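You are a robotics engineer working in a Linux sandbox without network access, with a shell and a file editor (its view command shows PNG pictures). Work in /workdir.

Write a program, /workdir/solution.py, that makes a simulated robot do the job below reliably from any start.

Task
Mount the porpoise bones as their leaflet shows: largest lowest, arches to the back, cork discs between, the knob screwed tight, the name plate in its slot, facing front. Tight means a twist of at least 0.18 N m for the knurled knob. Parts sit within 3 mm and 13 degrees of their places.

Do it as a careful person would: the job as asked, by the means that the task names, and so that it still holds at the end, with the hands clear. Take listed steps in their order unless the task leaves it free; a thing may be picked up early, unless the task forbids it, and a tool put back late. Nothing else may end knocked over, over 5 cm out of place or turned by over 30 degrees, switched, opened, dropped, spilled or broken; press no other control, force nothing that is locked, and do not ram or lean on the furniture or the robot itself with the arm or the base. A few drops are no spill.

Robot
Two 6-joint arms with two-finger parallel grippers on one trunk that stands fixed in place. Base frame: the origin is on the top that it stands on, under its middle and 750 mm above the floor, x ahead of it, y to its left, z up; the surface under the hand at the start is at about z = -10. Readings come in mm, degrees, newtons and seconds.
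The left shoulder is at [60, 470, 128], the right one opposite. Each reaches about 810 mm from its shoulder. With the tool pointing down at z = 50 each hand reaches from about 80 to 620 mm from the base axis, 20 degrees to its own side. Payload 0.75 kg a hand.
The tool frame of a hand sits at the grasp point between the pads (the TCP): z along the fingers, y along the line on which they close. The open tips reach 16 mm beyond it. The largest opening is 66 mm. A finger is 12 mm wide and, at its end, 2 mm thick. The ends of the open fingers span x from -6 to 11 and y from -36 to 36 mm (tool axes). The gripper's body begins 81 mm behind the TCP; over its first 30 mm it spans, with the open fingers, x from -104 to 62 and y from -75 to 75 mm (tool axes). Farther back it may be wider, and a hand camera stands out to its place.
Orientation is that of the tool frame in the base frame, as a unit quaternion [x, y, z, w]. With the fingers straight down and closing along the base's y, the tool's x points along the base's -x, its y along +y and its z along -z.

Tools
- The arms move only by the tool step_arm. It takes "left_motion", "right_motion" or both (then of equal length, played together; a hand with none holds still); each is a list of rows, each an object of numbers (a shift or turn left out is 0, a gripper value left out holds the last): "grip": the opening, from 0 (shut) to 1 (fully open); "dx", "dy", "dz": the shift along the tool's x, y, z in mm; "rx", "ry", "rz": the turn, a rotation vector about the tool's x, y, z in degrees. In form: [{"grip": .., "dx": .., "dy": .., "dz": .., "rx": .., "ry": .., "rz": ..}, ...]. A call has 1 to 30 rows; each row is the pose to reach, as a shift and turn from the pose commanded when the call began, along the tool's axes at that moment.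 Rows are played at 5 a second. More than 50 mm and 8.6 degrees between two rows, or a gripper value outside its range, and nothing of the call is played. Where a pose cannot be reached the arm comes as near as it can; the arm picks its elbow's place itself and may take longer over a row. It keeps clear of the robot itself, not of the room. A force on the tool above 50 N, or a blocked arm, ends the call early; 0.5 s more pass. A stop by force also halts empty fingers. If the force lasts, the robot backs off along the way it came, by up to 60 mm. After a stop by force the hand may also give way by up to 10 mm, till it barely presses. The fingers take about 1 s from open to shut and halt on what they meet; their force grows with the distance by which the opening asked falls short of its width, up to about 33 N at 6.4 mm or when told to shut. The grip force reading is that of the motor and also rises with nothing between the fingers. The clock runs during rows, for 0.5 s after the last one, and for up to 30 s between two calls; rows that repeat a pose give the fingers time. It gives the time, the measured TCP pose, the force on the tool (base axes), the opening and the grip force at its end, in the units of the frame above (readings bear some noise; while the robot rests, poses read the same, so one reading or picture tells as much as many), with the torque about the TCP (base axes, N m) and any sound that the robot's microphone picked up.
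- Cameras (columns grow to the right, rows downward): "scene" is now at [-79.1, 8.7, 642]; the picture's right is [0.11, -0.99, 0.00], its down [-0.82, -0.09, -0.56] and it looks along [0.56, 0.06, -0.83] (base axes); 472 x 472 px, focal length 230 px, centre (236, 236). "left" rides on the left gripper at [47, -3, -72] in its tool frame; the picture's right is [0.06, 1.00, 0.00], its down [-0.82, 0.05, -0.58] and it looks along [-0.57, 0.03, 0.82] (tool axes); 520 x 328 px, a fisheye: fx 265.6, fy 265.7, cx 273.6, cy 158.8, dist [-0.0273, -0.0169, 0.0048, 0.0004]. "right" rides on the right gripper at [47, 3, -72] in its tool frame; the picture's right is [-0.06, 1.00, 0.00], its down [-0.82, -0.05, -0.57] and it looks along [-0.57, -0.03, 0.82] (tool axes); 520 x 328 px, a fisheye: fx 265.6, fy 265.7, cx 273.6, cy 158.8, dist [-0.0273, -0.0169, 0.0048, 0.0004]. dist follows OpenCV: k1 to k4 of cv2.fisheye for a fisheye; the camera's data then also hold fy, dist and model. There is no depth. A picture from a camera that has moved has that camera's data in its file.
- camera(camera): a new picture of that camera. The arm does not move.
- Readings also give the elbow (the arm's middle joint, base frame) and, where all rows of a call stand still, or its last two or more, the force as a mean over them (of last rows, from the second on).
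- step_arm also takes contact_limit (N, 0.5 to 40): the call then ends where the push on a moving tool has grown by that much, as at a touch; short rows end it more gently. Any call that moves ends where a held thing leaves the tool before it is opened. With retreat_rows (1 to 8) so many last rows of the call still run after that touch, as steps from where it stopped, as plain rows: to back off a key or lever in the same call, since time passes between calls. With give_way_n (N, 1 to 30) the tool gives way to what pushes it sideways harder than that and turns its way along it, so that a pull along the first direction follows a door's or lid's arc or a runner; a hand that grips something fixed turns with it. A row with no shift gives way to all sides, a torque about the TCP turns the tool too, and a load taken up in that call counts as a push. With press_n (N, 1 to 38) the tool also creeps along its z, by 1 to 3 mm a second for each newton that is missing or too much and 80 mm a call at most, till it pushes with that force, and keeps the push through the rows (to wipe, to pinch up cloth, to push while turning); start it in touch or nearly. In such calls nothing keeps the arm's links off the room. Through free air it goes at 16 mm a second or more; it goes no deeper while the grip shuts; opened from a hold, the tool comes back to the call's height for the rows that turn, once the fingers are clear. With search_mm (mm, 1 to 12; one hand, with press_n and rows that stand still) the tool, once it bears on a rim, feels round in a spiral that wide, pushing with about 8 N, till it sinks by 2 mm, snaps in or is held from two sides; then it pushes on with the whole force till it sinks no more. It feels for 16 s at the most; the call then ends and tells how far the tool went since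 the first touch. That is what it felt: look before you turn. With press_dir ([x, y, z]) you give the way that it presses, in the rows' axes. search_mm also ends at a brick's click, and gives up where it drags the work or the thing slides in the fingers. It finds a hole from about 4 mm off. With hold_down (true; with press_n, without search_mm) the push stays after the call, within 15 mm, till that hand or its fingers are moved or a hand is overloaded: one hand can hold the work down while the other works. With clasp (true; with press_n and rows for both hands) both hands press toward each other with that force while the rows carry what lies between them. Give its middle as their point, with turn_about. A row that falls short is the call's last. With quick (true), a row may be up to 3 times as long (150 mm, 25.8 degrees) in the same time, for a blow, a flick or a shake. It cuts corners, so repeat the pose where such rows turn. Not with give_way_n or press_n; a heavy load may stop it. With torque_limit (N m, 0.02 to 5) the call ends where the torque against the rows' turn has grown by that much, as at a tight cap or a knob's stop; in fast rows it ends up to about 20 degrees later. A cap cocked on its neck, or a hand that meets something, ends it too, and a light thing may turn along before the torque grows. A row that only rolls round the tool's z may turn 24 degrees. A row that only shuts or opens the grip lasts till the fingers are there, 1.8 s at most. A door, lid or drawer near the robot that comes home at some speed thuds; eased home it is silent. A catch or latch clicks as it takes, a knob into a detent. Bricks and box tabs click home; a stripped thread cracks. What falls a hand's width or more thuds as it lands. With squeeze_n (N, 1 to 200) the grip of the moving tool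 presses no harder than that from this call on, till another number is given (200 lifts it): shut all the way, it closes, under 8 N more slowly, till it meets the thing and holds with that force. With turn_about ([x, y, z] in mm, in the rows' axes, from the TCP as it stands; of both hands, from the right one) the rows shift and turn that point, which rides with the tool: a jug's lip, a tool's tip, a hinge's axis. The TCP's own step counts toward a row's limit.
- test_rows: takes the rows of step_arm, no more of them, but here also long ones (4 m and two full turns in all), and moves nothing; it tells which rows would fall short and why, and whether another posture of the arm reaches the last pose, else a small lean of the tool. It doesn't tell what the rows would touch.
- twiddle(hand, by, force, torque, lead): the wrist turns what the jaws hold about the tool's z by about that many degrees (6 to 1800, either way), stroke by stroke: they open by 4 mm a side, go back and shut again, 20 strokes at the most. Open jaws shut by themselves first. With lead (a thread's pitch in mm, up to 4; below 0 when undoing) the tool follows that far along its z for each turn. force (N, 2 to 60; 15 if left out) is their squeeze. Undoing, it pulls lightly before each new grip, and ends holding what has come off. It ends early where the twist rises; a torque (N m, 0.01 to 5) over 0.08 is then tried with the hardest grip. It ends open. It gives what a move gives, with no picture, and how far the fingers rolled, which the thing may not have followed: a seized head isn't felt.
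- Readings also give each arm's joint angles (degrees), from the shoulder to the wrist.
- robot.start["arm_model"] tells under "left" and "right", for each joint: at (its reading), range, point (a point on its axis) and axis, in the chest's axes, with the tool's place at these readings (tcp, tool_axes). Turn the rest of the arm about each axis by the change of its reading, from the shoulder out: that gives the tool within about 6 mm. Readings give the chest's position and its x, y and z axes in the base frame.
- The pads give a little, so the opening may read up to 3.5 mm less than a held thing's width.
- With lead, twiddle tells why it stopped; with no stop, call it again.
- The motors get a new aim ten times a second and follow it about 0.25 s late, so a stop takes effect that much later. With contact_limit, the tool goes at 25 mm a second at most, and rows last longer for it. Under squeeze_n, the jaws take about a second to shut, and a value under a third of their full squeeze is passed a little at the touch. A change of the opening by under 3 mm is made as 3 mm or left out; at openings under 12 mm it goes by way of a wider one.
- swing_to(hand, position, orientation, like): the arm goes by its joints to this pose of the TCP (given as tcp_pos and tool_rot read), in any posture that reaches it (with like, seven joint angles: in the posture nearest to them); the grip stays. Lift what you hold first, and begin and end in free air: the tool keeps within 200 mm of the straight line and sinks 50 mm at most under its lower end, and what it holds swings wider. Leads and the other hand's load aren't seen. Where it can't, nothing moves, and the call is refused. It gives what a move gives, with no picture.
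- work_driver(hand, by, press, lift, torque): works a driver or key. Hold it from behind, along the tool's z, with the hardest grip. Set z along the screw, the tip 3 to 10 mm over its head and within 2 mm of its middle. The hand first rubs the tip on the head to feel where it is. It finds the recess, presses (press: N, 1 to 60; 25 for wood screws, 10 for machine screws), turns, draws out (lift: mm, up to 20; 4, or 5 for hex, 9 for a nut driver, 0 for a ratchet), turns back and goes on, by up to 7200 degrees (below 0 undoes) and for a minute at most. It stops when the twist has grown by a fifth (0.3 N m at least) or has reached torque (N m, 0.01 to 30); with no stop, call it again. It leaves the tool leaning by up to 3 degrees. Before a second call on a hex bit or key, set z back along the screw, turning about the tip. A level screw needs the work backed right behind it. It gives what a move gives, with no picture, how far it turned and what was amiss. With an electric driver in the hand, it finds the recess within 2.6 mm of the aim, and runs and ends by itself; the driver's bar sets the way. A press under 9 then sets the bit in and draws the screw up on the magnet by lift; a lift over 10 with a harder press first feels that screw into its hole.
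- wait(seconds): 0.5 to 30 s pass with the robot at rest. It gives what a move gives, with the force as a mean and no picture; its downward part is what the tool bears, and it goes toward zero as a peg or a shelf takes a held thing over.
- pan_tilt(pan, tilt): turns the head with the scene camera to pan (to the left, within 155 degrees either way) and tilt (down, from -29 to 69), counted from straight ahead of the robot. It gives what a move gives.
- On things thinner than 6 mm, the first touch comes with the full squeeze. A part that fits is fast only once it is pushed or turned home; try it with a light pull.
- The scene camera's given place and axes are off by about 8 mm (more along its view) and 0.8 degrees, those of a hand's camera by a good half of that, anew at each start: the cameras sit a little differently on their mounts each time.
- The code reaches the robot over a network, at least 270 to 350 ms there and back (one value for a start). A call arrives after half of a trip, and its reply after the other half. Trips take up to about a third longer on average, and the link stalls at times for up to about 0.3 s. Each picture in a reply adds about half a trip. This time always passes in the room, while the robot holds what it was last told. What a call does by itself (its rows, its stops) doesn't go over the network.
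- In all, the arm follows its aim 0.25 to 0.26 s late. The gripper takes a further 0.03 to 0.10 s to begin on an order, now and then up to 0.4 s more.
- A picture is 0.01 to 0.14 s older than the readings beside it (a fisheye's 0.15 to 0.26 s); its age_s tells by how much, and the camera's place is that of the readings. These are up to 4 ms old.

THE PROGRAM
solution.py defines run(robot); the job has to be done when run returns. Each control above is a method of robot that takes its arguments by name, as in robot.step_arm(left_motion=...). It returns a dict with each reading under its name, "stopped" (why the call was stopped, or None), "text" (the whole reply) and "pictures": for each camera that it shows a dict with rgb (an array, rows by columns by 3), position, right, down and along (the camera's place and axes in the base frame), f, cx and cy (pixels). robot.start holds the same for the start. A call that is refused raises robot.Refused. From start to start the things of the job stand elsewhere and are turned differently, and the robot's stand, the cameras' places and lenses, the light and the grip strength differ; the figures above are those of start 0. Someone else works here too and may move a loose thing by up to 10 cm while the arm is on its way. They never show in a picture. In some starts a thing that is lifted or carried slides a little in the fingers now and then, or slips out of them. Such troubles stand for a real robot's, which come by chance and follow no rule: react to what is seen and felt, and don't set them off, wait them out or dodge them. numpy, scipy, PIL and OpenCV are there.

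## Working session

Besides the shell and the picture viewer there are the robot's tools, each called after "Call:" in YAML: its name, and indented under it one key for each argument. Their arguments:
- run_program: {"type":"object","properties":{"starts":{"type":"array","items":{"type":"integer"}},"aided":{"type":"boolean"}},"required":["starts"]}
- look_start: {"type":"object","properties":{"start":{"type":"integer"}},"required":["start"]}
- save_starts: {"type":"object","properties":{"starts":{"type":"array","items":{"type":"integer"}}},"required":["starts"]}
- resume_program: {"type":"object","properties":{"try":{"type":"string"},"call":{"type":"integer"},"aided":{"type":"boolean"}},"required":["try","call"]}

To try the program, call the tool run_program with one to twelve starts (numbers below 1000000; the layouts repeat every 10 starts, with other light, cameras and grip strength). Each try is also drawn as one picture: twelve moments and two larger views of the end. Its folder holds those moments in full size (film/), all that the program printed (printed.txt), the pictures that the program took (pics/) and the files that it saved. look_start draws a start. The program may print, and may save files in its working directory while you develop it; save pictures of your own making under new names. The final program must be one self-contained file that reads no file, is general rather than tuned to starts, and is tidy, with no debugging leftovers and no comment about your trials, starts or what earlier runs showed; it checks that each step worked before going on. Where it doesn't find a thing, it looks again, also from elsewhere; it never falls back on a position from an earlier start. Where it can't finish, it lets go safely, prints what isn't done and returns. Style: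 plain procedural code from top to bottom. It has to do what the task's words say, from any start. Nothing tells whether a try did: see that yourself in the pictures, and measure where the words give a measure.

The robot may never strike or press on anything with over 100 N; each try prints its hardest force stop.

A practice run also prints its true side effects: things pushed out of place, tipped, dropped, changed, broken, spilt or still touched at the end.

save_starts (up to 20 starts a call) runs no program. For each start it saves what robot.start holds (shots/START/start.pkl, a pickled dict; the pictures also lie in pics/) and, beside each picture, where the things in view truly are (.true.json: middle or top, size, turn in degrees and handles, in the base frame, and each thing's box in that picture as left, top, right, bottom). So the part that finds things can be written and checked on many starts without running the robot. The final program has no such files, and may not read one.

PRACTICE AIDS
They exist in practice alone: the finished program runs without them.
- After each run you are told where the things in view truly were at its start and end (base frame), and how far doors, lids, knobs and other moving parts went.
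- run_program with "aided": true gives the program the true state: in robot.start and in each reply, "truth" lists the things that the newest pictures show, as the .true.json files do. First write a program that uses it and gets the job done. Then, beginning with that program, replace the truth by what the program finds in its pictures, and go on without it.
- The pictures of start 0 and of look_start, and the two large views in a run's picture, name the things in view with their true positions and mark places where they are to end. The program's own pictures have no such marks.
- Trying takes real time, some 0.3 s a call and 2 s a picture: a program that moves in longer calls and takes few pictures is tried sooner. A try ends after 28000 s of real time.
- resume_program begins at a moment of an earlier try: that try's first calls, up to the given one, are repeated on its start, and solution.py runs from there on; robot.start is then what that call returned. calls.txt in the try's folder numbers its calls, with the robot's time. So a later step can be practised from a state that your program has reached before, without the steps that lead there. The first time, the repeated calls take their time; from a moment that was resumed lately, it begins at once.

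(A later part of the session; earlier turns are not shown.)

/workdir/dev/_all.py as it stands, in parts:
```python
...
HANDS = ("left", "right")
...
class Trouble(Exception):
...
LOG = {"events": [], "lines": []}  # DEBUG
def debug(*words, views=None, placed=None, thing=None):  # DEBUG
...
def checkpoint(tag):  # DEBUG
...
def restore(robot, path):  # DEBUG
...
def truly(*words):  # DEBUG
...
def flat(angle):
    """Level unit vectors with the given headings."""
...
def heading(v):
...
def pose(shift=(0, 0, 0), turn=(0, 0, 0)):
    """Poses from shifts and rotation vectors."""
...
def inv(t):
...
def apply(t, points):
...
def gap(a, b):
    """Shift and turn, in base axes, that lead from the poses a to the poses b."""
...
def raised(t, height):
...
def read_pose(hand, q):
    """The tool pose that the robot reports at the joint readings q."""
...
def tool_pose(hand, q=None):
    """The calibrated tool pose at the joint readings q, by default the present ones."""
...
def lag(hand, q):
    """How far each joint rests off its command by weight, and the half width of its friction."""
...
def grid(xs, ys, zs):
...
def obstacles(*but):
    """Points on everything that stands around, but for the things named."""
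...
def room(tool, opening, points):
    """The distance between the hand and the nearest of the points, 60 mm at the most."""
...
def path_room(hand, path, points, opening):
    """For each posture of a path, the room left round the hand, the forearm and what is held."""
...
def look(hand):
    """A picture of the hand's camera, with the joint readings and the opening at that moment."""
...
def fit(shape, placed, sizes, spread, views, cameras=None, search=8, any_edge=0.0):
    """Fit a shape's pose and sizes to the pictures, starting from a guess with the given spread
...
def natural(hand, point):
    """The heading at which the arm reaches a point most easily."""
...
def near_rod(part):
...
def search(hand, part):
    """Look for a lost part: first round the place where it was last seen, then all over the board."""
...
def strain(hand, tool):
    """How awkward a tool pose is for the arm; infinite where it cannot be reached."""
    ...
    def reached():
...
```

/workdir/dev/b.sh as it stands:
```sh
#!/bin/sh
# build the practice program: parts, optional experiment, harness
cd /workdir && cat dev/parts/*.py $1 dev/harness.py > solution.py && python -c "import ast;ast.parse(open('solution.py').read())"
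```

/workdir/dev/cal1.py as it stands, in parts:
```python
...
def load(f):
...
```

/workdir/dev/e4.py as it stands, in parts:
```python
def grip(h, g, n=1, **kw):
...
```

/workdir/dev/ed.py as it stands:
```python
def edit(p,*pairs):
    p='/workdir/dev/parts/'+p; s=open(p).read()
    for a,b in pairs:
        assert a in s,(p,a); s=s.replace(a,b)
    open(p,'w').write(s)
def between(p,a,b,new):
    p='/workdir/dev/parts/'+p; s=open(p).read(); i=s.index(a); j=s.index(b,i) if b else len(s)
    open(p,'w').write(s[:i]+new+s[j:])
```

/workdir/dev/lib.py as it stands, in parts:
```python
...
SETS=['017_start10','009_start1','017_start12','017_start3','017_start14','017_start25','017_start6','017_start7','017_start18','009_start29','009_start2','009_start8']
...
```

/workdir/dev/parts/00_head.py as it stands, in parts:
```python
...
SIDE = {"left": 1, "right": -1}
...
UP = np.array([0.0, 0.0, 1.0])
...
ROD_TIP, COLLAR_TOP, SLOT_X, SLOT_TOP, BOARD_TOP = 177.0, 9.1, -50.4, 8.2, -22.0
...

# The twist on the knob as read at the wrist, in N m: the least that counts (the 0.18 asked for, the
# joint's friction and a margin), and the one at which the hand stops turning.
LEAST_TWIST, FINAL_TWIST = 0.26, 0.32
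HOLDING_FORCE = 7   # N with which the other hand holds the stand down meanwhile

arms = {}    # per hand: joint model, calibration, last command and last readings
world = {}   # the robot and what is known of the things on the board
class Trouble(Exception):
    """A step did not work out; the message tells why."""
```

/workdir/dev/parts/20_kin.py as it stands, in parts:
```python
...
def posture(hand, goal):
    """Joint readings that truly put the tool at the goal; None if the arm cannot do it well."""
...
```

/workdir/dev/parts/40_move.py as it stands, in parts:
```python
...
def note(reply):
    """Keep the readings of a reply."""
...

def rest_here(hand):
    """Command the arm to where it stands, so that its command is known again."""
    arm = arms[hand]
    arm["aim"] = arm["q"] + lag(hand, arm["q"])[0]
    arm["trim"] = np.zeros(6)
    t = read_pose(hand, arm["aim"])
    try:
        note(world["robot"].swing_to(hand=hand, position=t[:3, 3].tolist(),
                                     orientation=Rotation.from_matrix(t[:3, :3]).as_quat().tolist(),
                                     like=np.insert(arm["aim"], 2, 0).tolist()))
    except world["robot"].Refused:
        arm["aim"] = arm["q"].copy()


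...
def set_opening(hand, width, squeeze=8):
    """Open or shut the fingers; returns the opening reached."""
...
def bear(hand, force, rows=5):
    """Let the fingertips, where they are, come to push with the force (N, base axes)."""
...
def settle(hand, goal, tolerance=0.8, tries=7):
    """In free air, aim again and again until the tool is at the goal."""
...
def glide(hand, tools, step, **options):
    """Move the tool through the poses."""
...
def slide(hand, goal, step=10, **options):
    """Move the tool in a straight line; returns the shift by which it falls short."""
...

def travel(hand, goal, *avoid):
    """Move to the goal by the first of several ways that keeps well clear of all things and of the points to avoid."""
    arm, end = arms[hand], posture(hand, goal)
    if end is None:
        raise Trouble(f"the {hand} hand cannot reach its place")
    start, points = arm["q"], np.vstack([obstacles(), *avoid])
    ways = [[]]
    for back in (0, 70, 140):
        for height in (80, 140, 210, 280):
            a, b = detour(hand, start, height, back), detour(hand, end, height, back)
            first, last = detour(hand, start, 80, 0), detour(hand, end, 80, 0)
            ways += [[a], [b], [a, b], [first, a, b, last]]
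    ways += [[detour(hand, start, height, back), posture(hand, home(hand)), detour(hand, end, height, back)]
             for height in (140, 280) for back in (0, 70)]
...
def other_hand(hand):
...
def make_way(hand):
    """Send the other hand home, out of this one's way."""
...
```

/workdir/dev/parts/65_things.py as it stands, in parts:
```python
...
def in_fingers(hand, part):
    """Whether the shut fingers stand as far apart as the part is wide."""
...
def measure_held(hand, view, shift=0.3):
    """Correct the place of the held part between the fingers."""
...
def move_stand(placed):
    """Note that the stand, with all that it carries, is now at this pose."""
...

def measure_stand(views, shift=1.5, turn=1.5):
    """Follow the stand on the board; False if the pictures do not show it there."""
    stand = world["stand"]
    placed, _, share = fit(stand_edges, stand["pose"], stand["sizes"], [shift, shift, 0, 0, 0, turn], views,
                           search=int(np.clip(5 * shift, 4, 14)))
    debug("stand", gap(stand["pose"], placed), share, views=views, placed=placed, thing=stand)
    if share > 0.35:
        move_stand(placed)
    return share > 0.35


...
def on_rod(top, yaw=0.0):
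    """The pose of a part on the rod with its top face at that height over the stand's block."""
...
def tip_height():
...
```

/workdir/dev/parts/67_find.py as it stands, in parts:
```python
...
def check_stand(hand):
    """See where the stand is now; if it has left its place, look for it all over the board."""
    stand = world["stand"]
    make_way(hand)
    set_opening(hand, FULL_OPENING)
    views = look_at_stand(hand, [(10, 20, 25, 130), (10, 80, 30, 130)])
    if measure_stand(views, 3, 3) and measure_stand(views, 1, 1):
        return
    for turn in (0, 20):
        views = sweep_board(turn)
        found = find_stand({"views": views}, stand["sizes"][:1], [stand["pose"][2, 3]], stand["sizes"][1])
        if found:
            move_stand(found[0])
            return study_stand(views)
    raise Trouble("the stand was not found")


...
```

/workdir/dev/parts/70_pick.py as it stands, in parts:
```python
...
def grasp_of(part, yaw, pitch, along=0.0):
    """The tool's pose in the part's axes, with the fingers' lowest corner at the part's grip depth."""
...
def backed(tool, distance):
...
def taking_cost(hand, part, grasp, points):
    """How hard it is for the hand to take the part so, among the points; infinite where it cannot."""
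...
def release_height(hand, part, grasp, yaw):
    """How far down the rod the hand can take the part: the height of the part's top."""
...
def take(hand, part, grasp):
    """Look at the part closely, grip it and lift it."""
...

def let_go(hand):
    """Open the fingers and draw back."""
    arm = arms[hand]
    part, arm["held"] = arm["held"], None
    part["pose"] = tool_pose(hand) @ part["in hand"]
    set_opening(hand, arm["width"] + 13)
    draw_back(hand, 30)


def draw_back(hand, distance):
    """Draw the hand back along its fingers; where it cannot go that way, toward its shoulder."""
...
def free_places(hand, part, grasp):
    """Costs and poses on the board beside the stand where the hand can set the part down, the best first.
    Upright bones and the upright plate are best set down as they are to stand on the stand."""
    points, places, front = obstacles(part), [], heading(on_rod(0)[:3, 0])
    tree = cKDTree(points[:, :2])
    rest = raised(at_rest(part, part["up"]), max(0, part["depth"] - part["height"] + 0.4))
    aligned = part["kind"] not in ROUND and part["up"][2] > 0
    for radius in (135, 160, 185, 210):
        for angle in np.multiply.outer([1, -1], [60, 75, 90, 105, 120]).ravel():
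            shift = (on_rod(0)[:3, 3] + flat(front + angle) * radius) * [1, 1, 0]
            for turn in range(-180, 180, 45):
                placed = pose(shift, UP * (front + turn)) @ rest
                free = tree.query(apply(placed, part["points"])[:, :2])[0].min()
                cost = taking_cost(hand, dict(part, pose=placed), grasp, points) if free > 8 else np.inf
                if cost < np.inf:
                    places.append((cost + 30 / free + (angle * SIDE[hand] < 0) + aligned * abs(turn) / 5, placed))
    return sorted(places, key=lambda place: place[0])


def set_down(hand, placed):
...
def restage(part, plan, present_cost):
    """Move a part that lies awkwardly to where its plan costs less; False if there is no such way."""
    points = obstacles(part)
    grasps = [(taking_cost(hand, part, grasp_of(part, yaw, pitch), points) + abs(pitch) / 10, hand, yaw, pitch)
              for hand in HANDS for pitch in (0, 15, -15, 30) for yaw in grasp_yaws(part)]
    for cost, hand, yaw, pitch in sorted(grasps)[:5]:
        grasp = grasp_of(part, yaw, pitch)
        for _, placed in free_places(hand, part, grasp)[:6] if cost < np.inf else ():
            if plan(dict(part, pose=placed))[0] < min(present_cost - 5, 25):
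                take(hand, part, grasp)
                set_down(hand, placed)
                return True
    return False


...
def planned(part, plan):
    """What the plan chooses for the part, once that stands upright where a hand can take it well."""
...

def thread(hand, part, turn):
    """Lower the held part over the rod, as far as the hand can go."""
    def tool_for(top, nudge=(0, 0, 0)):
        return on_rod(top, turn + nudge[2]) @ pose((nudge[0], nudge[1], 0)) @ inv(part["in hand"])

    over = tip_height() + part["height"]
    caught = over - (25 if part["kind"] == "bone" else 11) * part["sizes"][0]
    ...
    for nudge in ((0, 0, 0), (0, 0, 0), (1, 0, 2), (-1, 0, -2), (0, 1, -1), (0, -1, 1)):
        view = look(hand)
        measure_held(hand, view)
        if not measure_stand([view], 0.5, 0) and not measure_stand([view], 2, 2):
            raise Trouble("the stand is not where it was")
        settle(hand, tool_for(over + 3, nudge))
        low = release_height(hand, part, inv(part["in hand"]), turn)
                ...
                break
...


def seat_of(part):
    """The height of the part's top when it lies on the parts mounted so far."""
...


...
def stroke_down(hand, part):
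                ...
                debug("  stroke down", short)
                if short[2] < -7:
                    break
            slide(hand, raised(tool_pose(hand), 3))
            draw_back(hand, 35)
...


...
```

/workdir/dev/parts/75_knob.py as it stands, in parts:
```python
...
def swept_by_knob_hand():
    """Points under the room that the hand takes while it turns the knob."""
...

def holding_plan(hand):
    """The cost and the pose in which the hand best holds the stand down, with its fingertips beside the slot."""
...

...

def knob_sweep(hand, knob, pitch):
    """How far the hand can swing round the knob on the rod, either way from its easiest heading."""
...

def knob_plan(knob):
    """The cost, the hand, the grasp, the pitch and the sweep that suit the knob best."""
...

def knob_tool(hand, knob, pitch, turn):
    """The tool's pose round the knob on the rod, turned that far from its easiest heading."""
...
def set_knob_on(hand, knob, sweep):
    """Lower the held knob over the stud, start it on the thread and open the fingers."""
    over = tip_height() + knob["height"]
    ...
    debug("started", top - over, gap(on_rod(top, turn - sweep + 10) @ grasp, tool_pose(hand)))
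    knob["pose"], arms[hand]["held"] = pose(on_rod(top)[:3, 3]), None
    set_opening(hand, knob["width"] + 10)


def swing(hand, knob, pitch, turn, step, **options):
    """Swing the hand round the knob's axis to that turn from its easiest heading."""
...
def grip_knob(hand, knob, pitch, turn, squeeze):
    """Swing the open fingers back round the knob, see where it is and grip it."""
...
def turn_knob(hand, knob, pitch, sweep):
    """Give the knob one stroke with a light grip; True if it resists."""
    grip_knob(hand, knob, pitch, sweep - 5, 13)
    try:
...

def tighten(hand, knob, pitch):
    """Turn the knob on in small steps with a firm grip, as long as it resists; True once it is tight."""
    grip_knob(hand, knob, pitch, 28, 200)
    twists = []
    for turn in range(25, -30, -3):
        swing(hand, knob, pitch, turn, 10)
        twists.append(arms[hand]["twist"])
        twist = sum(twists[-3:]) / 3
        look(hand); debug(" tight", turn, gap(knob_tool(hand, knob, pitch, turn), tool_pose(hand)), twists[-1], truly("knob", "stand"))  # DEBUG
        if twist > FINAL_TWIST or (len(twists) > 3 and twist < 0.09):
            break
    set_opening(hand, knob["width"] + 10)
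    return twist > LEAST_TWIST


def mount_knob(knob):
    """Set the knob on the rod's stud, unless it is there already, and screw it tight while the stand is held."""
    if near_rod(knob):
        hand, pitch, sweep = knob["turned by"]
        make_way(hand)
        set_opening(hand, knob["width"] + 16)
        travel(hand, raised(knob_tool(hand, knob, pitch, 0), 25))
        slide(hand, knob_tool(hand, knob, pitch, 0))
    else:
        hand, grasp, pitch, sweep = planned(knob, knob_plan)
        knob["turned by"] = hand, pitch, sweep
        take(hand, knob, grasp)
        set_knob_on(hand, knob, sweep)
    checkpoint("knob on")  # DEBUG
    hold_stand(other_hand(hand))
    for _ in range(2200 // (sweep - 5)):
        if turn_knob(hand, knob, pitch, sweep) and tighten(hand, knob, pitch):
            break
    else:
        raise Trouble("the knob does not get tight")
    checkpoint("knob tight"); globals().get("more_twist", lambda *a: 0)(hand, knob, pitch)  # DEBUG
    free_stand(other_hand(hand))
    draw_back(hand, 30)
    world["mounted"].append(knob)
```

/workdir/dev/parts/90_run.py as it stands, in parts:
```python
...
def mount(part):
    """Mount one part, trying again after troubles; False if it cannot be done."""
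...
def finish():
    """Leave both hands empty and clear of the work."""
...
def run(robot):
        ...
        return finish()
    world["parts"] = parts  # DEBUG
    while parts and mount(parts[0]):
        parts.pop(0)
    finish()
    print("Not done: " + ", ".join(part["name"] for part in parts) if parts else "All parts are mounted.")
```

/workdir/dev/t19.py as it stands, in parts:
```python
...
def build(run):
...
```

```bash
cd /workdir && cat > /tmp/e.py <<'E'
import sys; sys.path.insert(0,'dev')
from ed import *
edit('40_move.py',('''def rest_here(hand):
    """Command the arm to where it stands, so that its command is known again."""
    arm = arms[hand]
    arm["aim"] = arm["q"] + lag(hand, arm["q"])[0]
    arm["trim"] = np.zeros(6)
    t = read_pose(hand, arm["aim"])
    try:
        note(world["robot"].swing_to(hand=hand, position=t[:3, 3].tolist(),
                                     orientation=Rotation.from_matrix(t[:3, :3]).as_quat().tolist(),
                                     like=np.insert(arm["aim"], 2, 0).tolist()))
    except world["robot"].Refused:
        arm["aim"] = arm["q"].copy()
''','''def rest_here():
    """Command both arms to where they stand, so that their commands are known again after a stop."""
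    for hand, arm in arms.items():
        arm["aim"] = arm["q"] + lag(hand, arm["q"])[0]
        arm["trim"] = np.zeros(6)
        t = read_pose(hand, arm["aim"])
        try:
            note(world["robot"].swing_to(hand=hand, position=t[:3, 3].tolist(),
                                         orientation=Rotation.from_matrix(t[:3, :3]).as_quat().tolist(),
                                         like=np.insert(arm["aim"], 2, 0).tolist()))
        except world["robot"].Refused:
            debug("REFUSED rest", hand)
            arm["aim"] = arm["q"].copy()
'''),('rest_here(hand)','rest_here()'))
edit('67_find.py',('''        rest_here(hand)
''','''    rest_here()
'''),('''    if measure_stand(views, 3, 3) and measure_stand(views, 1, 1):
        return
''','''    fits = [fit(stand_edges, on_rod(0, turn), stand["sizes"], [4, 4, 0, 0, 0, 4], views, search=18)
            for turn in (0, -10, -20, 10)]
    placed, _, share = max(fits, key=lambda found: found[2])
    if share > 0.4:
        move_stand(placed)
    if measure_stand(views, 1, 1):
        return
'''))
between('70_pick.py','def thread(hand','def seat_of','''def wiggle(hand, part):
    """Turn the held part to and fro round the place where it has caught, with light taps downward."""
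    grasp = inv(part["in hand"])
    placed, turn = tool_pose(hand) @ part["in hand"], 3 if part["kind"] == "bone" else 8
    glide(hand, [placed @ pose(0.8 * flat(angle) + UP * height, UP * turn * math.cos(math.radians(2 * angle))) @ grasp
                 for angle in (0, 90, 180, 270) for height in (1, -3)], 6)


def lower_on_rod(hand, part, grasp, low):
    """Lower the held part step by step till its top is that low or it sticks; returns the height reached."""
    over, wiggles = tip_height() + part["height"], 0
    for top in [over - depth for depth in (6, 12, 17, 21, 25, 30, 42, 60, 85, 115) if over - depth > low + 3] + [low]:
        step, slack = (5, 4.5) if top > over - 35 else (10, 6)
        short = -slide(hand, on_rod(top) @ grasp, step)[2]
        debug("  down", round(over - top), gap(pose(tool_pose(hand)[:3, 3]), on_rod(top) @ grasp)[:3])
        while short > slack and top + short < over - 8 and wiggles < 3:
            wiggle(hand, part)
            short, wiggles = -slide(hand, on_rod(top) @ grasp, 3)[2], wiggles + 1
            debug("  wiggled", gap(pose(tool_pose(hand)[:3, 3]), on_rod(top) @ grasp)[:3])
        if short > slack:
            break
    return top + short


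def sight_rod(hand):
    """See how the held part sits in the fingers and where the rod is under it."""
    view = look(hand)
    measure_held(hand, view)
    if not measure_stand([view], 0.5, 0) and not measure_stand([view], 1.5, 1.5, 0.4):
        raise Trouble("the stand is not where it was")


def thread(hand, part, turn):
    """Lower the held part over the rod, as far as the hand can go."""
    over = tip_height() + part["height"]
    caught = over - (25 if part["kind"] == "bone" else 11) * part["sizes"][0]
    travel(hand, on_rod(over + 20, turn) @ inv(part["in hand"]))
    for x, y, more in ((0, 0, 0), (0, 0, 0), (1, 0, 2), (-1, 0, -2), (0, 1, -1), (0, -1, 1)):
        sight_rod(hand)
        grasp = pose((x, y, 0), UP * (turn + more)) @ inv(part["in hand"])
        settle(hand, on_rod(over + 3) @ grasp)
        low = release_height(hand, part, inv(part["in hand"]), turn)
        top = lower_on_rod(hand, part, grasp, low)
        if top < max(caught, low + 3):
            return
        debug("stalled", views=[look(hand)], placed=tool_pose(hand) @ part["in hand"], thing=part)
        slide(hand, raised(tool_pose(hand), over + 14 - top), 6)
    raise Trouble(f"the {part['name']} does not go over the rod")


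''')
edit('70_pick.py',('if short[2] < -7:\n                    break\n            slide(hand, raised(tool_pose(hand), 3))','if short[2] < -6:\n                    break\n            slide(hand, raised(tool_pose(hand), 3))'))
edit('65_things.py',('def measure_stand(views, shift=1.5, turn=1.5):','def measure_stand(views, shift=1.5, turn=1.5, any_edge=0.0):'),
 ('search=int(np.clip(5 * shift, 4, 14)))','search=int(np.clip(5 * shift, 4, 14)), any_edge=any_edge)'))
edit('75_knob.py',('''        view = look(hand)
        measure_held(hand, view)
        if not measure_stand([view], 0.5, 0) and not measure_stand([view], 2, 2):
            raise Trouble("the stand is not where it was")
''','''        sight_rod(hand)
'''))
between('75_knob.py','def holding_plan','def knob_sweep','''def slotted_block():
    """The block on the stand that has the slot for the name plate, as a part to grip."""
    scale = world["stand"]["sizes"][0]
    return {"pose": on_rod(SLOT_TOP * scale) @ pose((SLOT_X * scale, 0, 0)), "width": 15.6 * scale,
            "points": scale * grid([-7.8, 7.8], [-40.5, 40.5], [0, -SLOT_TOP]),
            "height": SLOT_TOP * scale, "depth": SLOT_TOP * scale - 1}


def holding_plan(hand):
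    """The cost and the pose in which the hand best holds the stand, by the slotted block."""
    block, side, plans = slotted_block(), SIDE[hand], []
    points = np.vstack([obstacles(world["stand"]), swept_by_knob_hand()])
    for pitch in (30, 35, 40, 45, 50, 54):
        for along in (22, 30):
            grasp = grasp_of(block, -90 * side, pitch, along * side)
            plans.append((taking_cost(hand, block, grasp, points), block["pose"] @ grasp))
            LOG["holds"] = LOG.get("holds", []) + [(min(99, plans[-1][0]), hand, pitch, along, room(plans[-1][1], 32, points))]  # DEBUG
    return min(plans, key=lambda plan: plan[0])


def hold_stand(hand):
    """Grip the stand by its slotted block, so that it does not turn with the knob."""
    block, (cost, tool) = slotted_block(), holding_plan(hand)
    if cost == np.inf:
        raise Trouble(f"the {hand} hand has no room to hold the stand")
    set_opening(hand, block["width"] + 14)
    travel(hand, backed(raised(tool, 2), 45), swept_by_knob_hand())
    settle(hand, backed(raised(tool, 2), 20), 1.5)
    slide(hand, tool, 6)
    settle(hand, tool, 1.0)
    set_opening(hand, 0, 200)
    debug("hold", gap(tool, tool_pose(hand)), arms[hand]["width"], LOG["replies"][-1][2][hand + "_wrist_force"])
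    if not in_fingers(hand, block):
        raise Trouble("the fingers missed the stand")
    bear(hand, 0 * UP)


def free_stand(hand):
    set_opening(hand, arms[hand]["width"] + 15)
    draw_back(hand, 50)


''')
edit('00_head.py',('HOLDING_FORCE = 7   # N with which the other hand holds the stand down meanwhile\n',''))
E
python /tmp/e.py && dev/b.sh && python dev/names.py | grep -v "unused local"; python dev/t19.py 0 1 2 3 4 5 6 7 8 9 | sed 's/.* \([lr-][0-9a-z]*\[[0-9]*, [0-9]*\]\)/\1/'
```

```text
unused ['restore']
l9[25, 90] r4 40 22 5.9 [('left', [99]), ('right', [5.0, 50.0, 22.0, 7.0])] [] 4
r4[0, 90] r6 40 22 6.4 [('left', [17.0, 50.0, 22.0, 6.0]), ('right', [99])] [] 4
r7[15, 70] r4 50 22 7.8 [('left', [4.0, 50.0, 22.0, 7.0]), ('right', [4.0, 50.0, 22.0, 7.0])] [] 4
r3[0, 90] r9 40 22 4.9 [('left', [11.0, 50.0, 22.0, 7.0]), ('right', [99])] [] 4
r1[5, 90] l3 40 22 7.8 [('left', [3.0, 45.0, 30.0, 8.0]), ('right', [4.0, 45.0, 30.0, 8.0])] [] 4
-inf[0, 0] Rinf[ 233. -212.]>r4 40 22 7.1 [('left', [99]), ('right', [5.0, 45.0, 30.0, 9.0])] [] 13
r1[0, 90] l3 40 22 8.3 [('left', [3.0, 45.0, 30.0, 7.0]), ('right', [4.0, 45.0, 30.0, 7.0])] [] 4
-inf[0, 0] r8 40 22 5.3 [('left', [99]), ('right', [99])] [] 9
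r1[0, 90] l3 40 22 9.3 [('left', [3.0, 45.0, 30.0, 6.0]), ('right', [4.0, 45.0, 30.0, 6.0])] [] 4
r2[10, 90] r2 40 22 8.9 [('left', [5.0, 40.0, 30.0, 4.0]), ('right', [3.0, 45.0, 30.0, 6.0])] [] 4
```

```bash
cd /workdir && cat > dev/t28.py <<'E'
from t19 import *
for l in (5,7,0,1):
    order=build(SETS[l])
    for p in order[:11]: world['stand']['sizes'][1]+=p['height']; p['pose']=on_rod(world['stand']['sizes'][1]); world['mounted'].append(p)
    b=slotted_block(); P=obstacles(world['stand']); W=swept_by_knob_hand()
    for h in HANDS[:1+(l==7)]:
      for pitch in (30,40,45,50,54):
        t=b['pose']@grasp_of(b,-90*SIDE[h],pitch,22*SIDE[h]); q=posture(h,t)
        near=min(world['things'],key=lambda x: room(t,32,apply(x['pose'],x['points'])) if x['name']!='stand' else 99)['name']
        q2=posture(h,backed(t,45))
        print(l,h,pitch,None if q is None else q.round(),'%.0f %.0f %.0f'%(strain(h,t),strain(h,backed(t,45)),strain(h,raised(t,40))),'room %.1f %.1f'%(room(t,32,P),room(t,32,W)),near,None if q2 is None else path_room(h,q2[None],P,32).round())
E
python dev/t28.py; sed -n '/^def posture/,/^def lag/p' dev/parts/20_kin.py
```

```text
5 left 30 [ 71.  21. 105.  15.  24. -21.] 2 1 0 room 0.0 0.0 bone 3 [9.]
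5 left 40 None inf 8 6 room 0.0 8.2 bone 3 [20.]
5 left 45 None inf inf inf room 3.0 19.7 bone 3 None
5 left 50 None inf inf inf room 4.7 30.8 bone 2 None
5 left 54 None inf inf inf room 5.5 38.5 bone 2 None
7 left 30 [ 68.  20. 105.  23.  28. -40.] 1 0 0 room 0.0 0.0 bone 3 [13.]
7 left 40 [ 66.  18. 113.  53.  19. -71.] 6 4 3 room 0.0 1.7 bone 3 [19.]
7 left 45 [ 65.  18. 116.  77.  18. -95.] 8 6 6 room 2.1 12.2 bone 3 [23.]
7 left 50 None inf 11 8 room 7.0 22.6 bone 2 [23.]
7 left 54 None inf inf 31 room 7.3 30.8 bone 2 None
7 right 30 [ 64.  13. 116.  28.  27. -51.] 2 1 0 room 0.0 0.0 bone 3 [13.]
7 right 40 [ 61.  12. 123.  65.  20. -88.] 6 4 3 room 0.0 1.7 bone 3 [19.]
7 right 45 [  60.   12.  126.   88.   21. -112.] 9 6 5 room 2.1 12.2 bone 3 [23.]
7 right 50 None inf 20 8 room 7.0 22.6 bone 2 [23.]
7 right 54 None inf inf inf room 7.3 30.8 bone 2 None
0 left 30 [ 56.  17. 112.  34.  27. -57.] 2 1 1 room 0.0 0.0 bone 3 [12.]
0 left 40 [ 54.  16. 119.  66.  21. -91.] 6 4 3 room 0.0 4.4 bone 3 [19.]
0 left 45 [  53.   16.  122.   86.   22. -111.] 7 5 5 room 2.4 14.6 bone 3 [23.]
0 left 50 None inf 14 7 room 7.4 25.6 bone 2 [23.]
0 left 54 None inf inf 38 room 7.7 33.3 bone 2 None
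1 left 30 [ 67.  24.  99.  28.  32. -45.] 1 0 0 room 0.0 0.0 bone 3 [11.]
1 left 40 [ 65.  22. 107.  55.  22. -72.] 4 3 2 room 0.0 5.8 bone 3 [19.]
1 left 45 [ 64.  22. 111.  76.  20. -94.] 7 5 4 room 2.6 16.3 bone 3 [23.]
1 left 50 [  63.   22.  114.   98.   22. -116.] 33 11 7 room 6.3 27.6 bone 2 [24.]
1 left 54 None inf inf 30 room 7.2 35.2 bone 2 None
def posture(hand, goal):
    """Joint readings that truly put the tool at the goal; None if the arm cannot do it well."""
    arm = arms[hand]
    wrist = apply(goal, [0, 0, -199.8]) - arm["point"][1]
    upper, lower, crank = 305.8, 300.0, 11.3
    cos_bend = (wrist @ wrist - upper ** 2 - lower ** 2) / (2 * upper * lower)
    if abs(cos_bend) > 0.985:
        return None
    bend = math.acos(cos_bend)
    lean = (math.atan2(math.hypot(wrist[0], wrist[1]), wrist[2])
            - math.atan2(lower * math.sin(bend), upper + lower * cos_bend))
    q = np.array([-SIDE[hand] * heading(wrist), math.degrees(lean) - crank,
                  math.degrees(bend) + crank, 0, 0, 0])
    straight = read_pose(hand, q)
    axes = joint_lines(hand, q)[1] @ straight[:3, :3]
    r = (inv(straight) @ goal)[:3, :3]
    sign = np.sign(axes[4, 1])
    q[3] = heading(sign * r[:2, 2]) * np.sign(axes[3, 2])
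    q[4] = math.degrees(math.acos(np.clip(r[2, 2], -1, 1)))
    q[5] = heading(sign * r[2, :2] * [-1, 1]) * np.sign(axes[5, 2])
    if q[4] < 14 or abs(q[3]) > 100:
        return None
    q = solve(hand, goal, q) - arm["offset"]
    inside = (q > arm["range"][:, 0] + 3).all() and (q < arm["range"][:, 1] - 3).all()
    return q if inside else None


def lag(hand, q):
```

```bash
cd /workdir && sed -i 's/for pitch in (30, 35, 40, 45, 50, 54):/for pitch in range(30, 52, 3):/; s/        for along in (22, 30):/        for along in (28, 36):/; s/grasp = grasp_of(block, -90 \* side, pitch, along \* side)/grasp = grasp_of(block, -90 * side, pitch, along * side * world["stand"]["sizes"][0])/' dev/parts/75_knob.py && sed -i "s/22\*SIDE\[h\]/36*SIDE[h]*world['stand']['sizes'][0]/; s/(30,40,45,50,54)/(30,33,36,39,42)/; s/(5,7,0,1)/(5,7)/" dev/t28.py && dev/b.sh && python dev/t28.py | head -10; python dev/t19.py 0 1 2 3 4 5 6 7 8 9 | sed 's/.* \([lr-][0-9a-z]*\[[0-9]*, [0-9]*\]\)/\1/'
```

```text
5 left 30 [ 70.  19. 109.  16.  22. -23.] 3 1 1 room 0.0 0.0 bone 3 [22.]
5 left 33 [ 70.  18. 111.  22.  18. -28.] 5 3 2 room 1.1 3.3 bone 3 [24.]
5 left 36 [ 70.  17. 114.  30.  14. -37.] 7 5 4 room 4.6 9.6 bone 3 [27.]
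5 left 39 None inf 7 6 room 8.0 15.2 bone 3 [27.]
5 left 42 None inf inf 9 room 11.3 22.2 bone 3 None
7 left 30 [ 67.  18. 108.  24.  27. -42.] 1 0 0 room 0.0 0.0 bone 3 [20.]
7 left 33 [ 66.  17. 110.  31.  24. -49.] 3 1 1 room 0.0 0.0 bone 3 [23.]
7 left 36 [ 66.  17. 113.  41.  21. -59.] 4 2 2 room 2.6 1.1 bone 3 [25.]
7 left 39 [ 65.  16. 115.  52.  19. -70.] 6 4 3 room 5.8 6.3 bone 3 [26.]
7 left 42 [ 64.  16. 117.  66.  18. -84.] 7 5 4 room 8.9 14.0 bone 3 [26.]
l8[25, 90] r4 40 22 5.9 [('left', [6.0, 45.0, 36.0, 11.0]), ('right', [4.0, 45.0, 36.0, 11.0])] [] 4
r1[0, 90] r6 40 22 6.4 [('left', [6.0, 45.0, 36.0, 11.0]), ('right', [17.0, 45.0, 36.0, 11.0])] [] 4
r7[15, 70] r4 50 22 7.8 [('left', [3.0, 48.0, 28.0, 8.0]), ('right', [3.0, 48.0, 28.0, 8.0])] [] 5
r2[0, 90] r9 40 22 4.9 [('left', [6.0, 48.0, 28.0, 8.0]), ('right', [19.0, 48.0, 36.0, 10.0])] [] 4
r1[5, 90] l3 40 22 7.8 [('left', [2.0, 42.0, 36.0, 12.0]), ('right', [3.0, 42.0, 36.0, 12.0])] [] 4
-inf[0, 0] Rinf[ 233. -212.]>r4 40 22 7.1 [('left', [99]), ('right', [4.0, 45.0, 36.0, 12.0])] [] 15
r0[0, 90] l3 40 22 8.3 [('left', [1.0, 39.0, 36.0, 9.0]), ('right', [3.0, 39.0, 36.0, 9.0])] [] 4
r3[0, 90] r8 40 22 5.3 [('left', [10.0, 48.0, 28.0, 8.0]), ('right', [99])] [] 5
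r0[0, 90] l3 40 22 9.3 [('left', [1.0, 36.0, 36.0, 7.0]), ('right', [2.0, 36.0, 36.0, 7.0])] [] 5
r1[10, 90] r2 40 22 8.9 [('left', [2.0, 36.0, 36.0, 7.0]), ('right', [2.0, 36.0, 36.0, 7.0])] [] 4
```

```bash
cd /workdir && cat > dev/t29.py <<'E'
import re,sys,numpy as np
for d in sys.argv[1:]:
    P=[];free=[]
    for l in open(d+'/log.txt'):
        m=re.search(r' tight (-?\d+) \[.*\] (-?[\d.]+) knob\(.* y(-?\d+) t\d+\) stand\(.* y(-?\d+) ',l)
        if m:
            if m.group(1)=='25': P.append([])
            P[-1].append([float(x) for x in m.groups()])
        m=re.search(r'  stroke \[.*\] (-?[\d.]+) ',l)
        if m and not P: free.append(float(m.group(1)))
    o=[]
    for p in P[:6]:
        p=np.array(p); w=lambda a:(a+180)%360-180
        o.append('hand%d knob%d stand%d %.2f>%.2f'%(p[0,0]-p[-1,0],w(p[0,2]-p[-1,2]),w(p[0,3]-p[-1,3]),p[:3,1].mean(),p[-3:,1].mean()))
    print(d[-2:],'free %.2f(%d)'%(np.mean(free[:-1]),len(free)),' | '.join(o))
E
python dev/t29.py runs/019_start4?
```

```text
40 free -0.02(13) hand42 knob41 stand14 0.15>0.09 | hand54 knob48 stand6 0.29>0.17 | hand6 knob3 stand2 0.36>0.36
41 free 0.05(11) hand24 knob21 stand5 0.24>0.35
42 free 0.05(18) hand9 knob1 stand1 0.09>0.08 | hand54 knob31 stand14 0.14>0.24 | hand15 knob0 stand1 0.20>0.07 | hand54 knob13 stand9 0.21>0.14 | hand36 knob6 stand5 0.15>0.05 | hand54 knob39 stand31 0.09>0.22
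43 free 0.03(13) hand45 knob39 stand7 0.17>0.33
44 free 0.06(15) hand48 knob40 stand11 0.15>0.32
45 free 0.04(14) hand54 knob51 stand14 0.11>0.23 | hand54 knob50 stand9 0.23>0.24 | hand12 knob12 stand1 0.31>0.34
46 free 0.06(13) hand9 knob4 stand0 0.08>0.08 | hand9 knob1 stand1 0.02>0.04 | hand9 knob4 stand1 0.09>0.07 | hand54 knob51 stand18 0.17>0.26
47 free 0.04(15) hand33 knob25 stand5 0.15>0.34
48 free 0.04(15) hand54 knob55 stand0 0.13>0.20 | hand54 knob54 stand0 0.20>0.31
49 free 0.05(12) hand54 knob53 stand0 0.16>0.34
```

```bash
cd /workdir && python - <<'E'
import pickle,numpy as np,re
for d in ('42','46','49'):
    L=pickle.load(open('runs/019_start%s/log.pkl'%d,'rb'))
    R={n:r for n,name,r in L['replies']}
    k=0
    for l in L['lines']:
        m=re.search(r'\[(\d+)\]  tight (-?\d+) (\[.*\]) (-?[\d.]+) knob\(.* y(-?\d+) t\d+\) stand\(.* y(-?\d+) ',l)
        if m and k<(34 if d=='42' else 16 if d=='46' else 4):
            n=int(m.group(1))-1; k+=1
            if k%2: print(d,n,m.group(2),'w',R[n]['right_gripper_width'],'f',R[n]['right_finger_force'],'F',R[n]['right_wrist_force'],m.group(3)[:16],m.group(4),int(m.group(5))-int(m.group(6)))
E
grep -n "measure knob" runs/019_start42/log.txt | sed -n '20,23p' | cut -c1-100; grep -A3 "^def new_knob" dev/parts/65_things.py
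```

```text
42 711 25 w 22.6 f 31.9 F [4.0, 3.7, 0.9] [ 0.8  0.2 -3.8  0.09 120
42 715 19 w 22.2 f 32.3 F [3.2, 3.9, -3.1] [ 0.9  0.  -3.9  0.07 121
42 731 25 w 22.8 f 32.4 F [2.2, 2.7, -0.3] [ 0.3 -0.5 -0.8  0.17 116
42 735 19 w 22.8 f 31.6 F [3.9, 3.8, 0.1] [ 0.2 -0.3 -0.8  0.16 116
42 739 13 w 22.6 f 32.6 F [3.7, 3.7, 1.0] [ 0.6  0.1 -1.1  0.05 115
42 743 7 w 22.4 f 32.3 F [4.0, 1.9, 1.1] [ 0.8  0.2 -1.1  0.16 115
42 747 1 w 22.4 f 32.2 F [2.7, 1.0, 0.1] [ 1.1 -1.1 -1.1  0.18 112
42 751 -5 w 22.4 f 32.1 F [-0.4, -1.1, -7.4] [ 0.5 -0.8 -1.1  0.20 110
42 755 -11 w 22.4 f 31.7 F [1.7, 2.0, -0.3] [-0.8 -0.3 -1.1  0.24 107
42 759 -17 w 22.4 f 31.1 F [-4.4, -5.7, 0.4] [-1.  -0.  -1.   0.20 104
42 763 -23 w 22.4 f 31.4 F [3.0, 2.4, 0.0] [-1.1  0.6 -1.2  0.17 100
42 767 -29 w 22.6 f 31.6 F [-3.9, -6.0, 0.2] [-1.6  0.  -1.1  0.27 99
42 784 22 w 22.8 f 32.3 F [2.8, 2.8, 0.8] [ 0.2 -0.2 -0.7  0.19 99
42 788 16 w 22.6 f 31.7 F [3.5, 2.9, 1.8] [ 0.2  0.2 -0.8  0.08 99
42 792 10 w 22.4 f 31.5 F [3.1, 2.6, 0.1] [ 0.2  0.2 -0.8  0.10 99
42 819 22 w 22.8 f 32.3 F [4.0, 4.0, 0.2] [ 0.   0.1 -0.4  0.28 98
42 823 16 w 22.8 f 31.7 F [3.2, 2.5, -0.7] [ 0.  -0.1 -0.5  0.12 98
46 638 25 w 25.3 f 29.9 F [-1.5, -2.5, -1.0] [ 1.  -1.  -1.8  0.06 141
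46 642 19 w 25.3 f 30.0 F [0.0, 0.2, -6.6] [ 0.8 -0.3 -1.7  0.11 138
46 658 25 w 25.3 f 30.1 F [2.0, 2.0, -0.1] [ 0.   0.3 -0.6  0.05 120
46 662 19 w 25.1 f 30.1 F [1.4, 0.0, 0.3] [ 0.8 -0.8 -0.2  -0.00 120
46 679 25 w 25.3 f 30.0 F [2.3, 5.1, -1.0] [ 0.  -0.1 -1.2  0.11 115
46 683 19 w 25.3 f 29.9 F [-2.7, -3.4, -0.1] [ 1.  -1.  -1.6  0.06 113
46 698 25 w 24.9 f 30.0 F [1.9, 3.4, -5.1] [-0.   0.4 -1.4  0.22 106
46 702 19 w 24.8 f 30.0 F [0.8, -1.4, -2.1] [-0.5  0.1 -1.1  0.12 104
49 598 25 w 25.4 f 33.3 F [3.4, 3.7, 2.8] [ 0.2  0.   0.1  0.12 156
49 602 19 w 25.4 f 32.8 F [3.8, 2.8, 1.9] [ 0.   0.1  0.   0.18 150
318:[695] measure knob 1 [ 0.2 -0.7 -0.   0.   0.   0. ] 1.00
320:[700] measure knob 1 [ 0.1 -0.4 -0.   0.   0.   0. ] 1.00
323:[706] measure knob 1 [ 0.2 -0.5 -0.2  0.   0.   0. ] 0.68
328:[721] measure knob 1 [ 0.7 -1.2 -0.3  0.   0.   0. ] 0.83
def new_knob(placed, scale):
    points = np.vstack([ring(12.13, 0), ring(12.13, -13.7), ring(7.5, -20, 12)])
    return new_thing("knob", placed, scale * points, kind="knob", shape=knob_edges, sizes=np.array([scale]),
                     width=24.3 * scale, height=20 * scale, depth=13 * scale)
```

```bash
cd /workdir && cat > /tmp/e.py <<'E'
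import sys; sys.path.insert(0,'dev')
from ed import *
edit('20_kin.py',('if q[4] < 14 or abs(q[3]) > 100:','if q[4] < 11 + max(0, arm["offset"][4]) or abs(q[3]) > 100:'))
edit('00_head.py',('''# The twist on the knob as read at the wrist, in N m: the least that counts (the 0.18 asked for, the
# joint's friction and a margin), and the one at which the hand stops turning.
LEAST_TWIST, FINAL_TWIST = 0.26, 0.32''','''# The twist on the knob as read at the wrist, in N m: the least that counts (the 0.18 asked for and the
# joint's friction), and the one, with a margin, at which the hand stops turning.
LEAST_TWIST, FINAL_TWIST = 0.23, 0.30'''))
between('75_knob.py','def knob_plan','def knob_tool','''def knob_stances(knob):
    """The cost, the hand, the pitch and the sweep of each way to turn the knob on the rod."""
    stances = []
    for hand in HANDS:
        easy = natural(hand, on_rod(0)[:3, 3]) - heading(on_rod(0)[:3, 0])
        for pitch in range(0, 31, 5):
            high = strain(hand, on_rod(tip_height() + knob["height"] + 20) @ grasp_of(knob, easy, pitch))
            sweep = knob_sweep(hand, knob, pitch) if high < np.inf else 0
            if sweep >= 30:
                stances.append((high / 2 + (pitch / 10) ** 2 + (90 - sweep) / 6, hand, pitch, sweep))
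    return stances


def knob_plan(knob):
    """The cost, the hand, the grasp and the sweep that are best for setting the knob on."""
    points, plans = obstacles(knob), [(np.inf, None, None, 0)]
    for cost, hand, pitch, sweep in knob_stances(knob):
        for grasp in (grasp_of(knob, yaw, pitch) for yaw in range(0, 360, 20)):
            plans.append((cost / 3 + taking_cost(hand, knob, grasp, points), hand, grasp, sweep))
    return min(plans, key=lambda plan: plan[0])


def turning_plan(knob):
    """The hand, the pitch and the sweep that are best for turning the knob, and the pose of the other hand."""
    holds = {other_hand(hand): holding_plan(hand) for hand in HANDS}
    cost, hand, pitch, sweep = min([(cost + holds[hand][0] / 2, hand, pitch, sweep)
                                    for cost, hand, pitch, sweep in knob_stances(knob)], default=[np.inf] * 4)
    debug("turning plan", cost, hand, pitch, sweep)
    if cost == np.inf:
        raise Trouble("the hands have no room to hold the stand and turn the knob")
    return hand, pitch, sweep, holds[hand][1]


''')
edit('75_knob.py',('''def hold_stand(hand):''','def hold_stand(hand, tool):'),('''    block, (cost, tool) = slotted_block(), holding_plan(hand)
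    if cost == np.inf:
        raise Trouble(f"the {hand} hand has no room to hold the stand")
''','''    block = slotted_block()
    make_way(hand)
'''),('travel(hand, backed(raised(tool, 2), 45), swept_by_knob_hand())','travel(hand, backed(raised(tool, 2), 45))'),
('''    knob["pose"], arms[hand]["held"] = pose(on_rod(top)[:3, 3]), None
    set_opening(hand, knob["width"] + 10)
''','''    let_go(hand)
    knob["pose"] = on_rod(top)
'''),('start it on the thread and open the fingers','start it on the thread and let it go'),('sweep - 5, 13)','sweep - 5, 17)'))
between('75_knob.py','def tighten',None,'''def tighten(hand, knob, pitch):
    """Turn the knob on in small steps with a firm grip, as long as it resists; returns the greatest twist."""
    grip_knob(hand, knob, pitch, 28, 200)
    twists, peak = [], 0
    for turn in range(26, -30, -2):
        swing(hand, knob, pitch, turn, 10)
        twists.append(arms[hand]["twist"])
        peak = max(peak, sum(twists[-5:]) / 5)
        turn % 4 and look(hand); debug(" tight", turn, gap(knob_tool(hand, knob, pitch, turn), tool_pose(hand)), twists[-1], truly("knob", "stand"))  # DEBUG
        if peak > FINAL_TWIST or (turn < 4 and peak < 0.1):
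            break
    set_opening(hand, knob["width"] + 10)
    return peak


def screw_down(hand, knob, pitch, sweep):
    """Turn the knob till the twist reaches its aim or, where the fingers slip before that, has been enough thrice."""
    set_opening(hand, knob["width"] + 16)
    travel(hand, raised(knob_tool(hand, knob, pitch, 0), 25))
    slide(hand, knob_tool(hand, knob, pitch, 0))
    times_enough = 0
    for _ in range(2000 // (sweep - 5)):
        twist = tighten(hand, knob, pitch) if turn_knob(hand, knob, pitch, sweep) else 0
        times_enough += twist > LEAST_TWIST
        if twist > FINAL_TWIST or times_enough == 3:
            return
    raise Trouble("the knob does not get tight")


def mount_knob(knob):
    """Set the knob on the rod's stud, unless it is there already, and screw it tight while the stand is held."""
    if not near_rod(knob):
        hand, grasp, sweep = planned(knob, knob_plan)
        take(hand, knob, grasp)
        set_knob_on(hand, knob, sweep)
    checkpoint("knob on")  # DEBUG
    hand, pitch, sweep, hold = turning_plan(knob)
    hold_stand(other_hand(hand), hold)
    screw_down(hand, knob, pitch, sweep)
    checkpoint("knob tight"); globals().get("more_twist", lambda *a: 0)(hand, knob, pitch)  # DEBUG
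    draw_back(hand, 30)
    free_stand(other_hand(hand))
    world["mounted"].append(knob)

''')
edit('40_move.py',('def travel(hand, goal, *avoid):','def travel(hand, goal):'),(' of all things and of the points to avoid.',' of all things.'),('np.vstack([obstacles(), *avoid])','obstacles()'))
edit('70_pick.py',('''            for turn in range(-180, 180, 45):
                placed = pose(shift, UP * (front + turn)) @ rest
                free = tree.query(apply(placed, part["points"])[:, :2])[0].min()
                cost = taking_cost(hand, dict(part, pose=placed), grasp, points) if free > 8 else np.inf
                if cost < np.inf:
                    places.append((cost + 30 / free + (angle * SIDE[hand] < 0) + aligned * abs(turn) / 5, placed))
''','''            ways = []
            for turn in range(-180, 180, 45):
                placed = pose(shift, UP * (front + turn)) @ rest
                free = tree.query(apply(placed, part["points"])[:, :2])[0].min()
                cost = taking_cost(hand, dict(part, pose=placed), grasp, points) if free > 8 else np.inf
                if cost < np.inf:
                    ways.append((cost + 30 / free + (angle * SIDE[hand] < 0) + aligned * abs(turn) / 5, placed))
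            places += sorted(ways, key=lambda way: way[0])[:1]
'''),('free_places(hand, part, grasp)[:6]','free_places(hand, part, grasp)[:12]'))
edit('90_run.py',('''    world["parts"] = parts  # DEBUG
    while parts and mount(parts[0]):
        parts.pop(0)
    finish()
    print("Not done: " + ", ".join(part["name"] for part in parts) if parts else "All parts are mounted.")''','''    undone = []
    for part in parts:
        world["parts"] = parts[[p["name"] for p in parts].index(part["name"]):]  # DEBUG
        if (undone and part["kind"] != "plate") or not mount(part):
            undone.append(part["name"])
    finish()
    print("Not done: " + ", ".join(undone) if undone else "All parts are mounted.")'''))
E
python /tmp/e.py; sed -i "s/if m.group(1)=='25'/if m.group(1) in('25','26')/" dev/t29.py
sed -i "s/^        world\['stand'\]\['sizes'\]\[1\]+=/        if p['kind']=='knob': out.append(str(turning_plan(p)[:3]))\n&/" dev/t19.py
cat > dev/mk.py <<'E'
# mk.py RUN:CALL:NPARTS[:option] ... -> dev/xr.py, a run() that goes on from checkpoints
import sys,pickle
T={}
for a in sys.argv[1:]:
    run,call,n,*opt=a.split(':')
    L=pickle.load(open('/workdir/runs/%s/log.pkl'%run,'rb'))
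    r=[r for k,_,r in L['replies'] if k<=int(call) and 'left_tcp_pos' in r][-1]
    T[tuple(r['left_tcp_pos']+r['right_tcp_pos'])]=('/workdir/runs/%s/state%s.pkl'%(run,call),int(n),opt)
open('/workdir/dev/xr.py','w').write('''
RESUMES=%r
def survey():
    r=world["robot"].robot.wait(seconds=0.5); now=np.array(r["left_tcp_pos"]+r["right_tcp_pos"])
    path,n,opt=RESUMES[min(RESUMES,key=lambda k:np.abs(now-k).sum())]
    restore(world["robot"],path); LOG["calls"]+=1; LOG["opt"]=opt
    return world["parts"][:n]
def begin(robot): world["robot"]=robot
'''%T+open('/workdir/dev/xopt.py').read())
E
cat > dev/xopt.py <<'E'
def more_twist(hand, knob, pitch):
    if "strip" not in LOG["opt"]: return
    global FINAL_TWIST
    FINAL_TWIST = 0.6
    for k in range(3): print("more", round(tighten(hand, knob, pitch), 2), [r["text"][-120:] for _, _, r in LOG["replies"][-45:] if "sound" in r.get("text", "") or "crack" in r.get("text", "")][:2])
E
dev/b.sh && python dev/names.py | grep -v "unused local"; python dev/t19.py 0 1 2 3 4 5 6 7 8 9 | sed 's/.* \([lr-][0-9a-z]* (.[lr]\)/\1/'; grep -h "checkpoint" runs/019_start47/log.txt | grep "bone 3" | head -1;  grep -h "checkpoint" runs/019_start4[04]/log.txt | grep "disc 3"; grep -h "checkpoint knob$" runs/019_start4[0235]/log.txt
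```

```text
unused ['restore']
l3 ('left', 5, 90) r4 40 22 5.9 [('left', [6.0, 45.0, 36.0, 11.0]), ('right', [4.0, 45.0, 36.0, 11.0])] [] 4
r0 ('right', 0, 90) r6 40 22 6.4 [('left', [6.0, 45.0, 36.0, 11.0]), ('right', [17.0, 45.0, 36.0, 11.0])] [] 5
r2 ('right', 15, 70) r4 50 22 7.8 [('left', [3.0, 48.0, 28.0, 8.0]), ('right', [3.0, 48.0, 28.0, 8.0])] [] 5
r0 ('right', 0, 90) r9 40 22 4.9 [('left', [6.0, 48.0, 28.0, 8.0]), ('right', [19.0, 48.0, 36.0, 10.0])] [] 4
r0 ('right', 5, 90) l3 40 22 7.8 [('left', [2.0, 42.0, 36.0, 12.0]), ('right', [3.0, 42.0, 36.0, 12.0])] [] 4
r0 ('left', 15, 80) Rinf[231. 179.]>l8 40 22 7.1 [('left', [99]), ('right', [4.0, 45.0, 36.0, 12.0])] [] 5
r0 ('right', 0, 90) l3 40 22 8.3 [('left', [1.0, 39.0, 36.0, 9.0]), ('right', [3.0, 39.0, 36.0, 9.0])] [] 4
r0 ('right', 0, 90) r8 40 22 5.3 [('left', [10.0, 48.0, 28.0, 8.0]), ('right', [99])] [] 5
r0 ('right', 0, 90) l3 40 22 9.3 [('left', [1.0, 36.0, 36.0, 7.0]), ('right', [2.0, 36.0, 36.0, 7.0])] [] 5
r0 ('right', 10, 90) r2 40 22 8.9 [('left', [2.0, 36.0, 36.0, 7.0]), ('right', [2.0, 36.0, 36.0, 7.0])] [] 4
[269] checkpoint bone 3
[285] checkpoint cork disc 3
[313] checkpoint cork disc 3
[387] checkpoint cork disc 3
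[492] checkpoint knob
[540] checkpoint knob
[499] checkpoint knob
[888] checkpoint knob
```

```bash
cd /workdir && cat > /tmp/e.py <<'E'
import sys; sys.path.insert(0,'dev')
from ed import *
between('70_pick.py','    for cost, hand, yaw, pitch in sorted(grasps)[:5]:','def tipping_grasps','''    ways = []
    for cost, hand, yaw, pitch in sorted(grasps)[:5]:
        grasp = grasp_of(part, yaw, pitch)
        for more, placed in free_places(hand, part, grasp)[:12] if cost < np.inf and len(ways) < 3 else ():
            later = plan(dict(part, pose=placed))[0]
            if later < min(present_cost - 5, 25):
                ways.append((cost + more + 2 * later, hand, grasp, placed))
    if ways:
        _, hand, grasp, placed = min(ways, key=lambda way: way[0])
        take(hand, part, grasp)
        set_down(hand, placed)
    return bool(ways)


''')
E
python /tmp/e.py; dev/b.sh; python dev/t19.py 2 5 8 | cut -c1-200; python dev/mk.py 019_start47:269:1 019_start44:313:3 019_start42:540:2 019_start43:499:2:strip && dev/b.sh dev/xr.py
```

```text
017_start12 r2 l1 Rinf[311. 102.]>r0 l0 Rinf[311. 102.]>r0 r1 r2 l0 l1 l1 l2 r2 ('right', 15, 70) r4 50 22 7.8 [('left', [3.0, 48.0, 28.0, 8.0]), ('right', [3.0, 48.0, 28.0, 8.0])] [] 6
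017_start25 r5 l1 r1 l0 l4 r1 r2 l1 l1 r1 l7 r0 ('left', 15, 80) Rinf[329. 142.]>l7 40 22 7.1 [('left', [99]), ('right', [4.0, 45.0, 36.0, 12.0])] [] 6
017_start18 r7 l2 r3 l2 r2 r1 r1 r1 r1 r1 Rinf[404.  78.]>r0 r0 ('right', 0, 90) l3 40 22 9.3 [('left', [1.0, 36.0, 36.0, 7.0]), ('right', [2.0, 36.0, 36.0, 7.0])] [] 6
```

Call:
resume_program:
  try: "019_start47"
  call: 269
  aided: true

```text
start 47: the program ran to its end; ended at 566 s after 43 calls; force stops 0; side effects: none; picture: runs/020_start47/film.png
truly, at the start (base frame, mm): largest vertebra middle [346.0, -219.0, 17.0], turned -87.0 degrees; cork disc middle [143.0, 47.0, 15.0], turned -91.0 degrees; second largest vertebra middle [349.0, 165.0, 16.0], turned -97.0 degrees; cork disc middle [142.0, 0.0, 15.0], turned -91.0 degrees; third largest vertebra middle [123.0, 263.0, 12.0], turned 1.0 degrees; cork disc middle [141.0, -47.0, 16.0], turned -91.0 degrees; third smallest vertebra middle [208.0, -287.0, 15.0], turned -128.0 degrees; cork disc middle [141.0, -95.0, 16.0], turned -91.0 degrees; second smallest vertebra middle [241.0, -128.0, 15.0], turned -84.0 degrees; cork disc middle [140.0, -142.0, 16.0], turned -91.0 degrees; smallest vertebra middle [216.0, 109.0, 14.0], turned 19.0 degrees; name plate middle [140.0, 152.0, 18.0], turned -91.0 degrees; knurled knob middle [120.0, -211.0, 15.0], turned -56.0 degrees
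truly, at the end (base frame, mm): largest vertebra middle [293.0, -26.0, 47.0], turned -91.0 degrees; cork disc middle [270.0, -25.0, 88.0], turned -116.0 degrees; second largest vertebra middle [289.0, -26.0, 75.0], turned -91.0 degrees; cork disc middle [142.0, 0.0, 15.0], turned -91.0 degrees; third largest vertebra middle [287.0, -27.0, 102.0], turned -94.0 degrees; cork disc middle [141.0, -47.0, 15.0], turned -91.0 degrees; third smallest vertebra middle [208.0, -287.0, 15.0], turned -128.0 degrees; cork disc middle [141.0, -95.0, 16.0], turned -91.0 degrees; second smallest vertebra middle [242.0, -128.0, 15.0], turned -84.0 degrees; smallest vertebra middle [216.0, 109.0, 14.0], turned 19.0 degrees; name plate middle [140.0, 151.0, 18.0], turned -91.0 degrees; knurled knob middle [120.0, -211.0, 15.0], turned -56.0 degrees
All parts are mounted.
```

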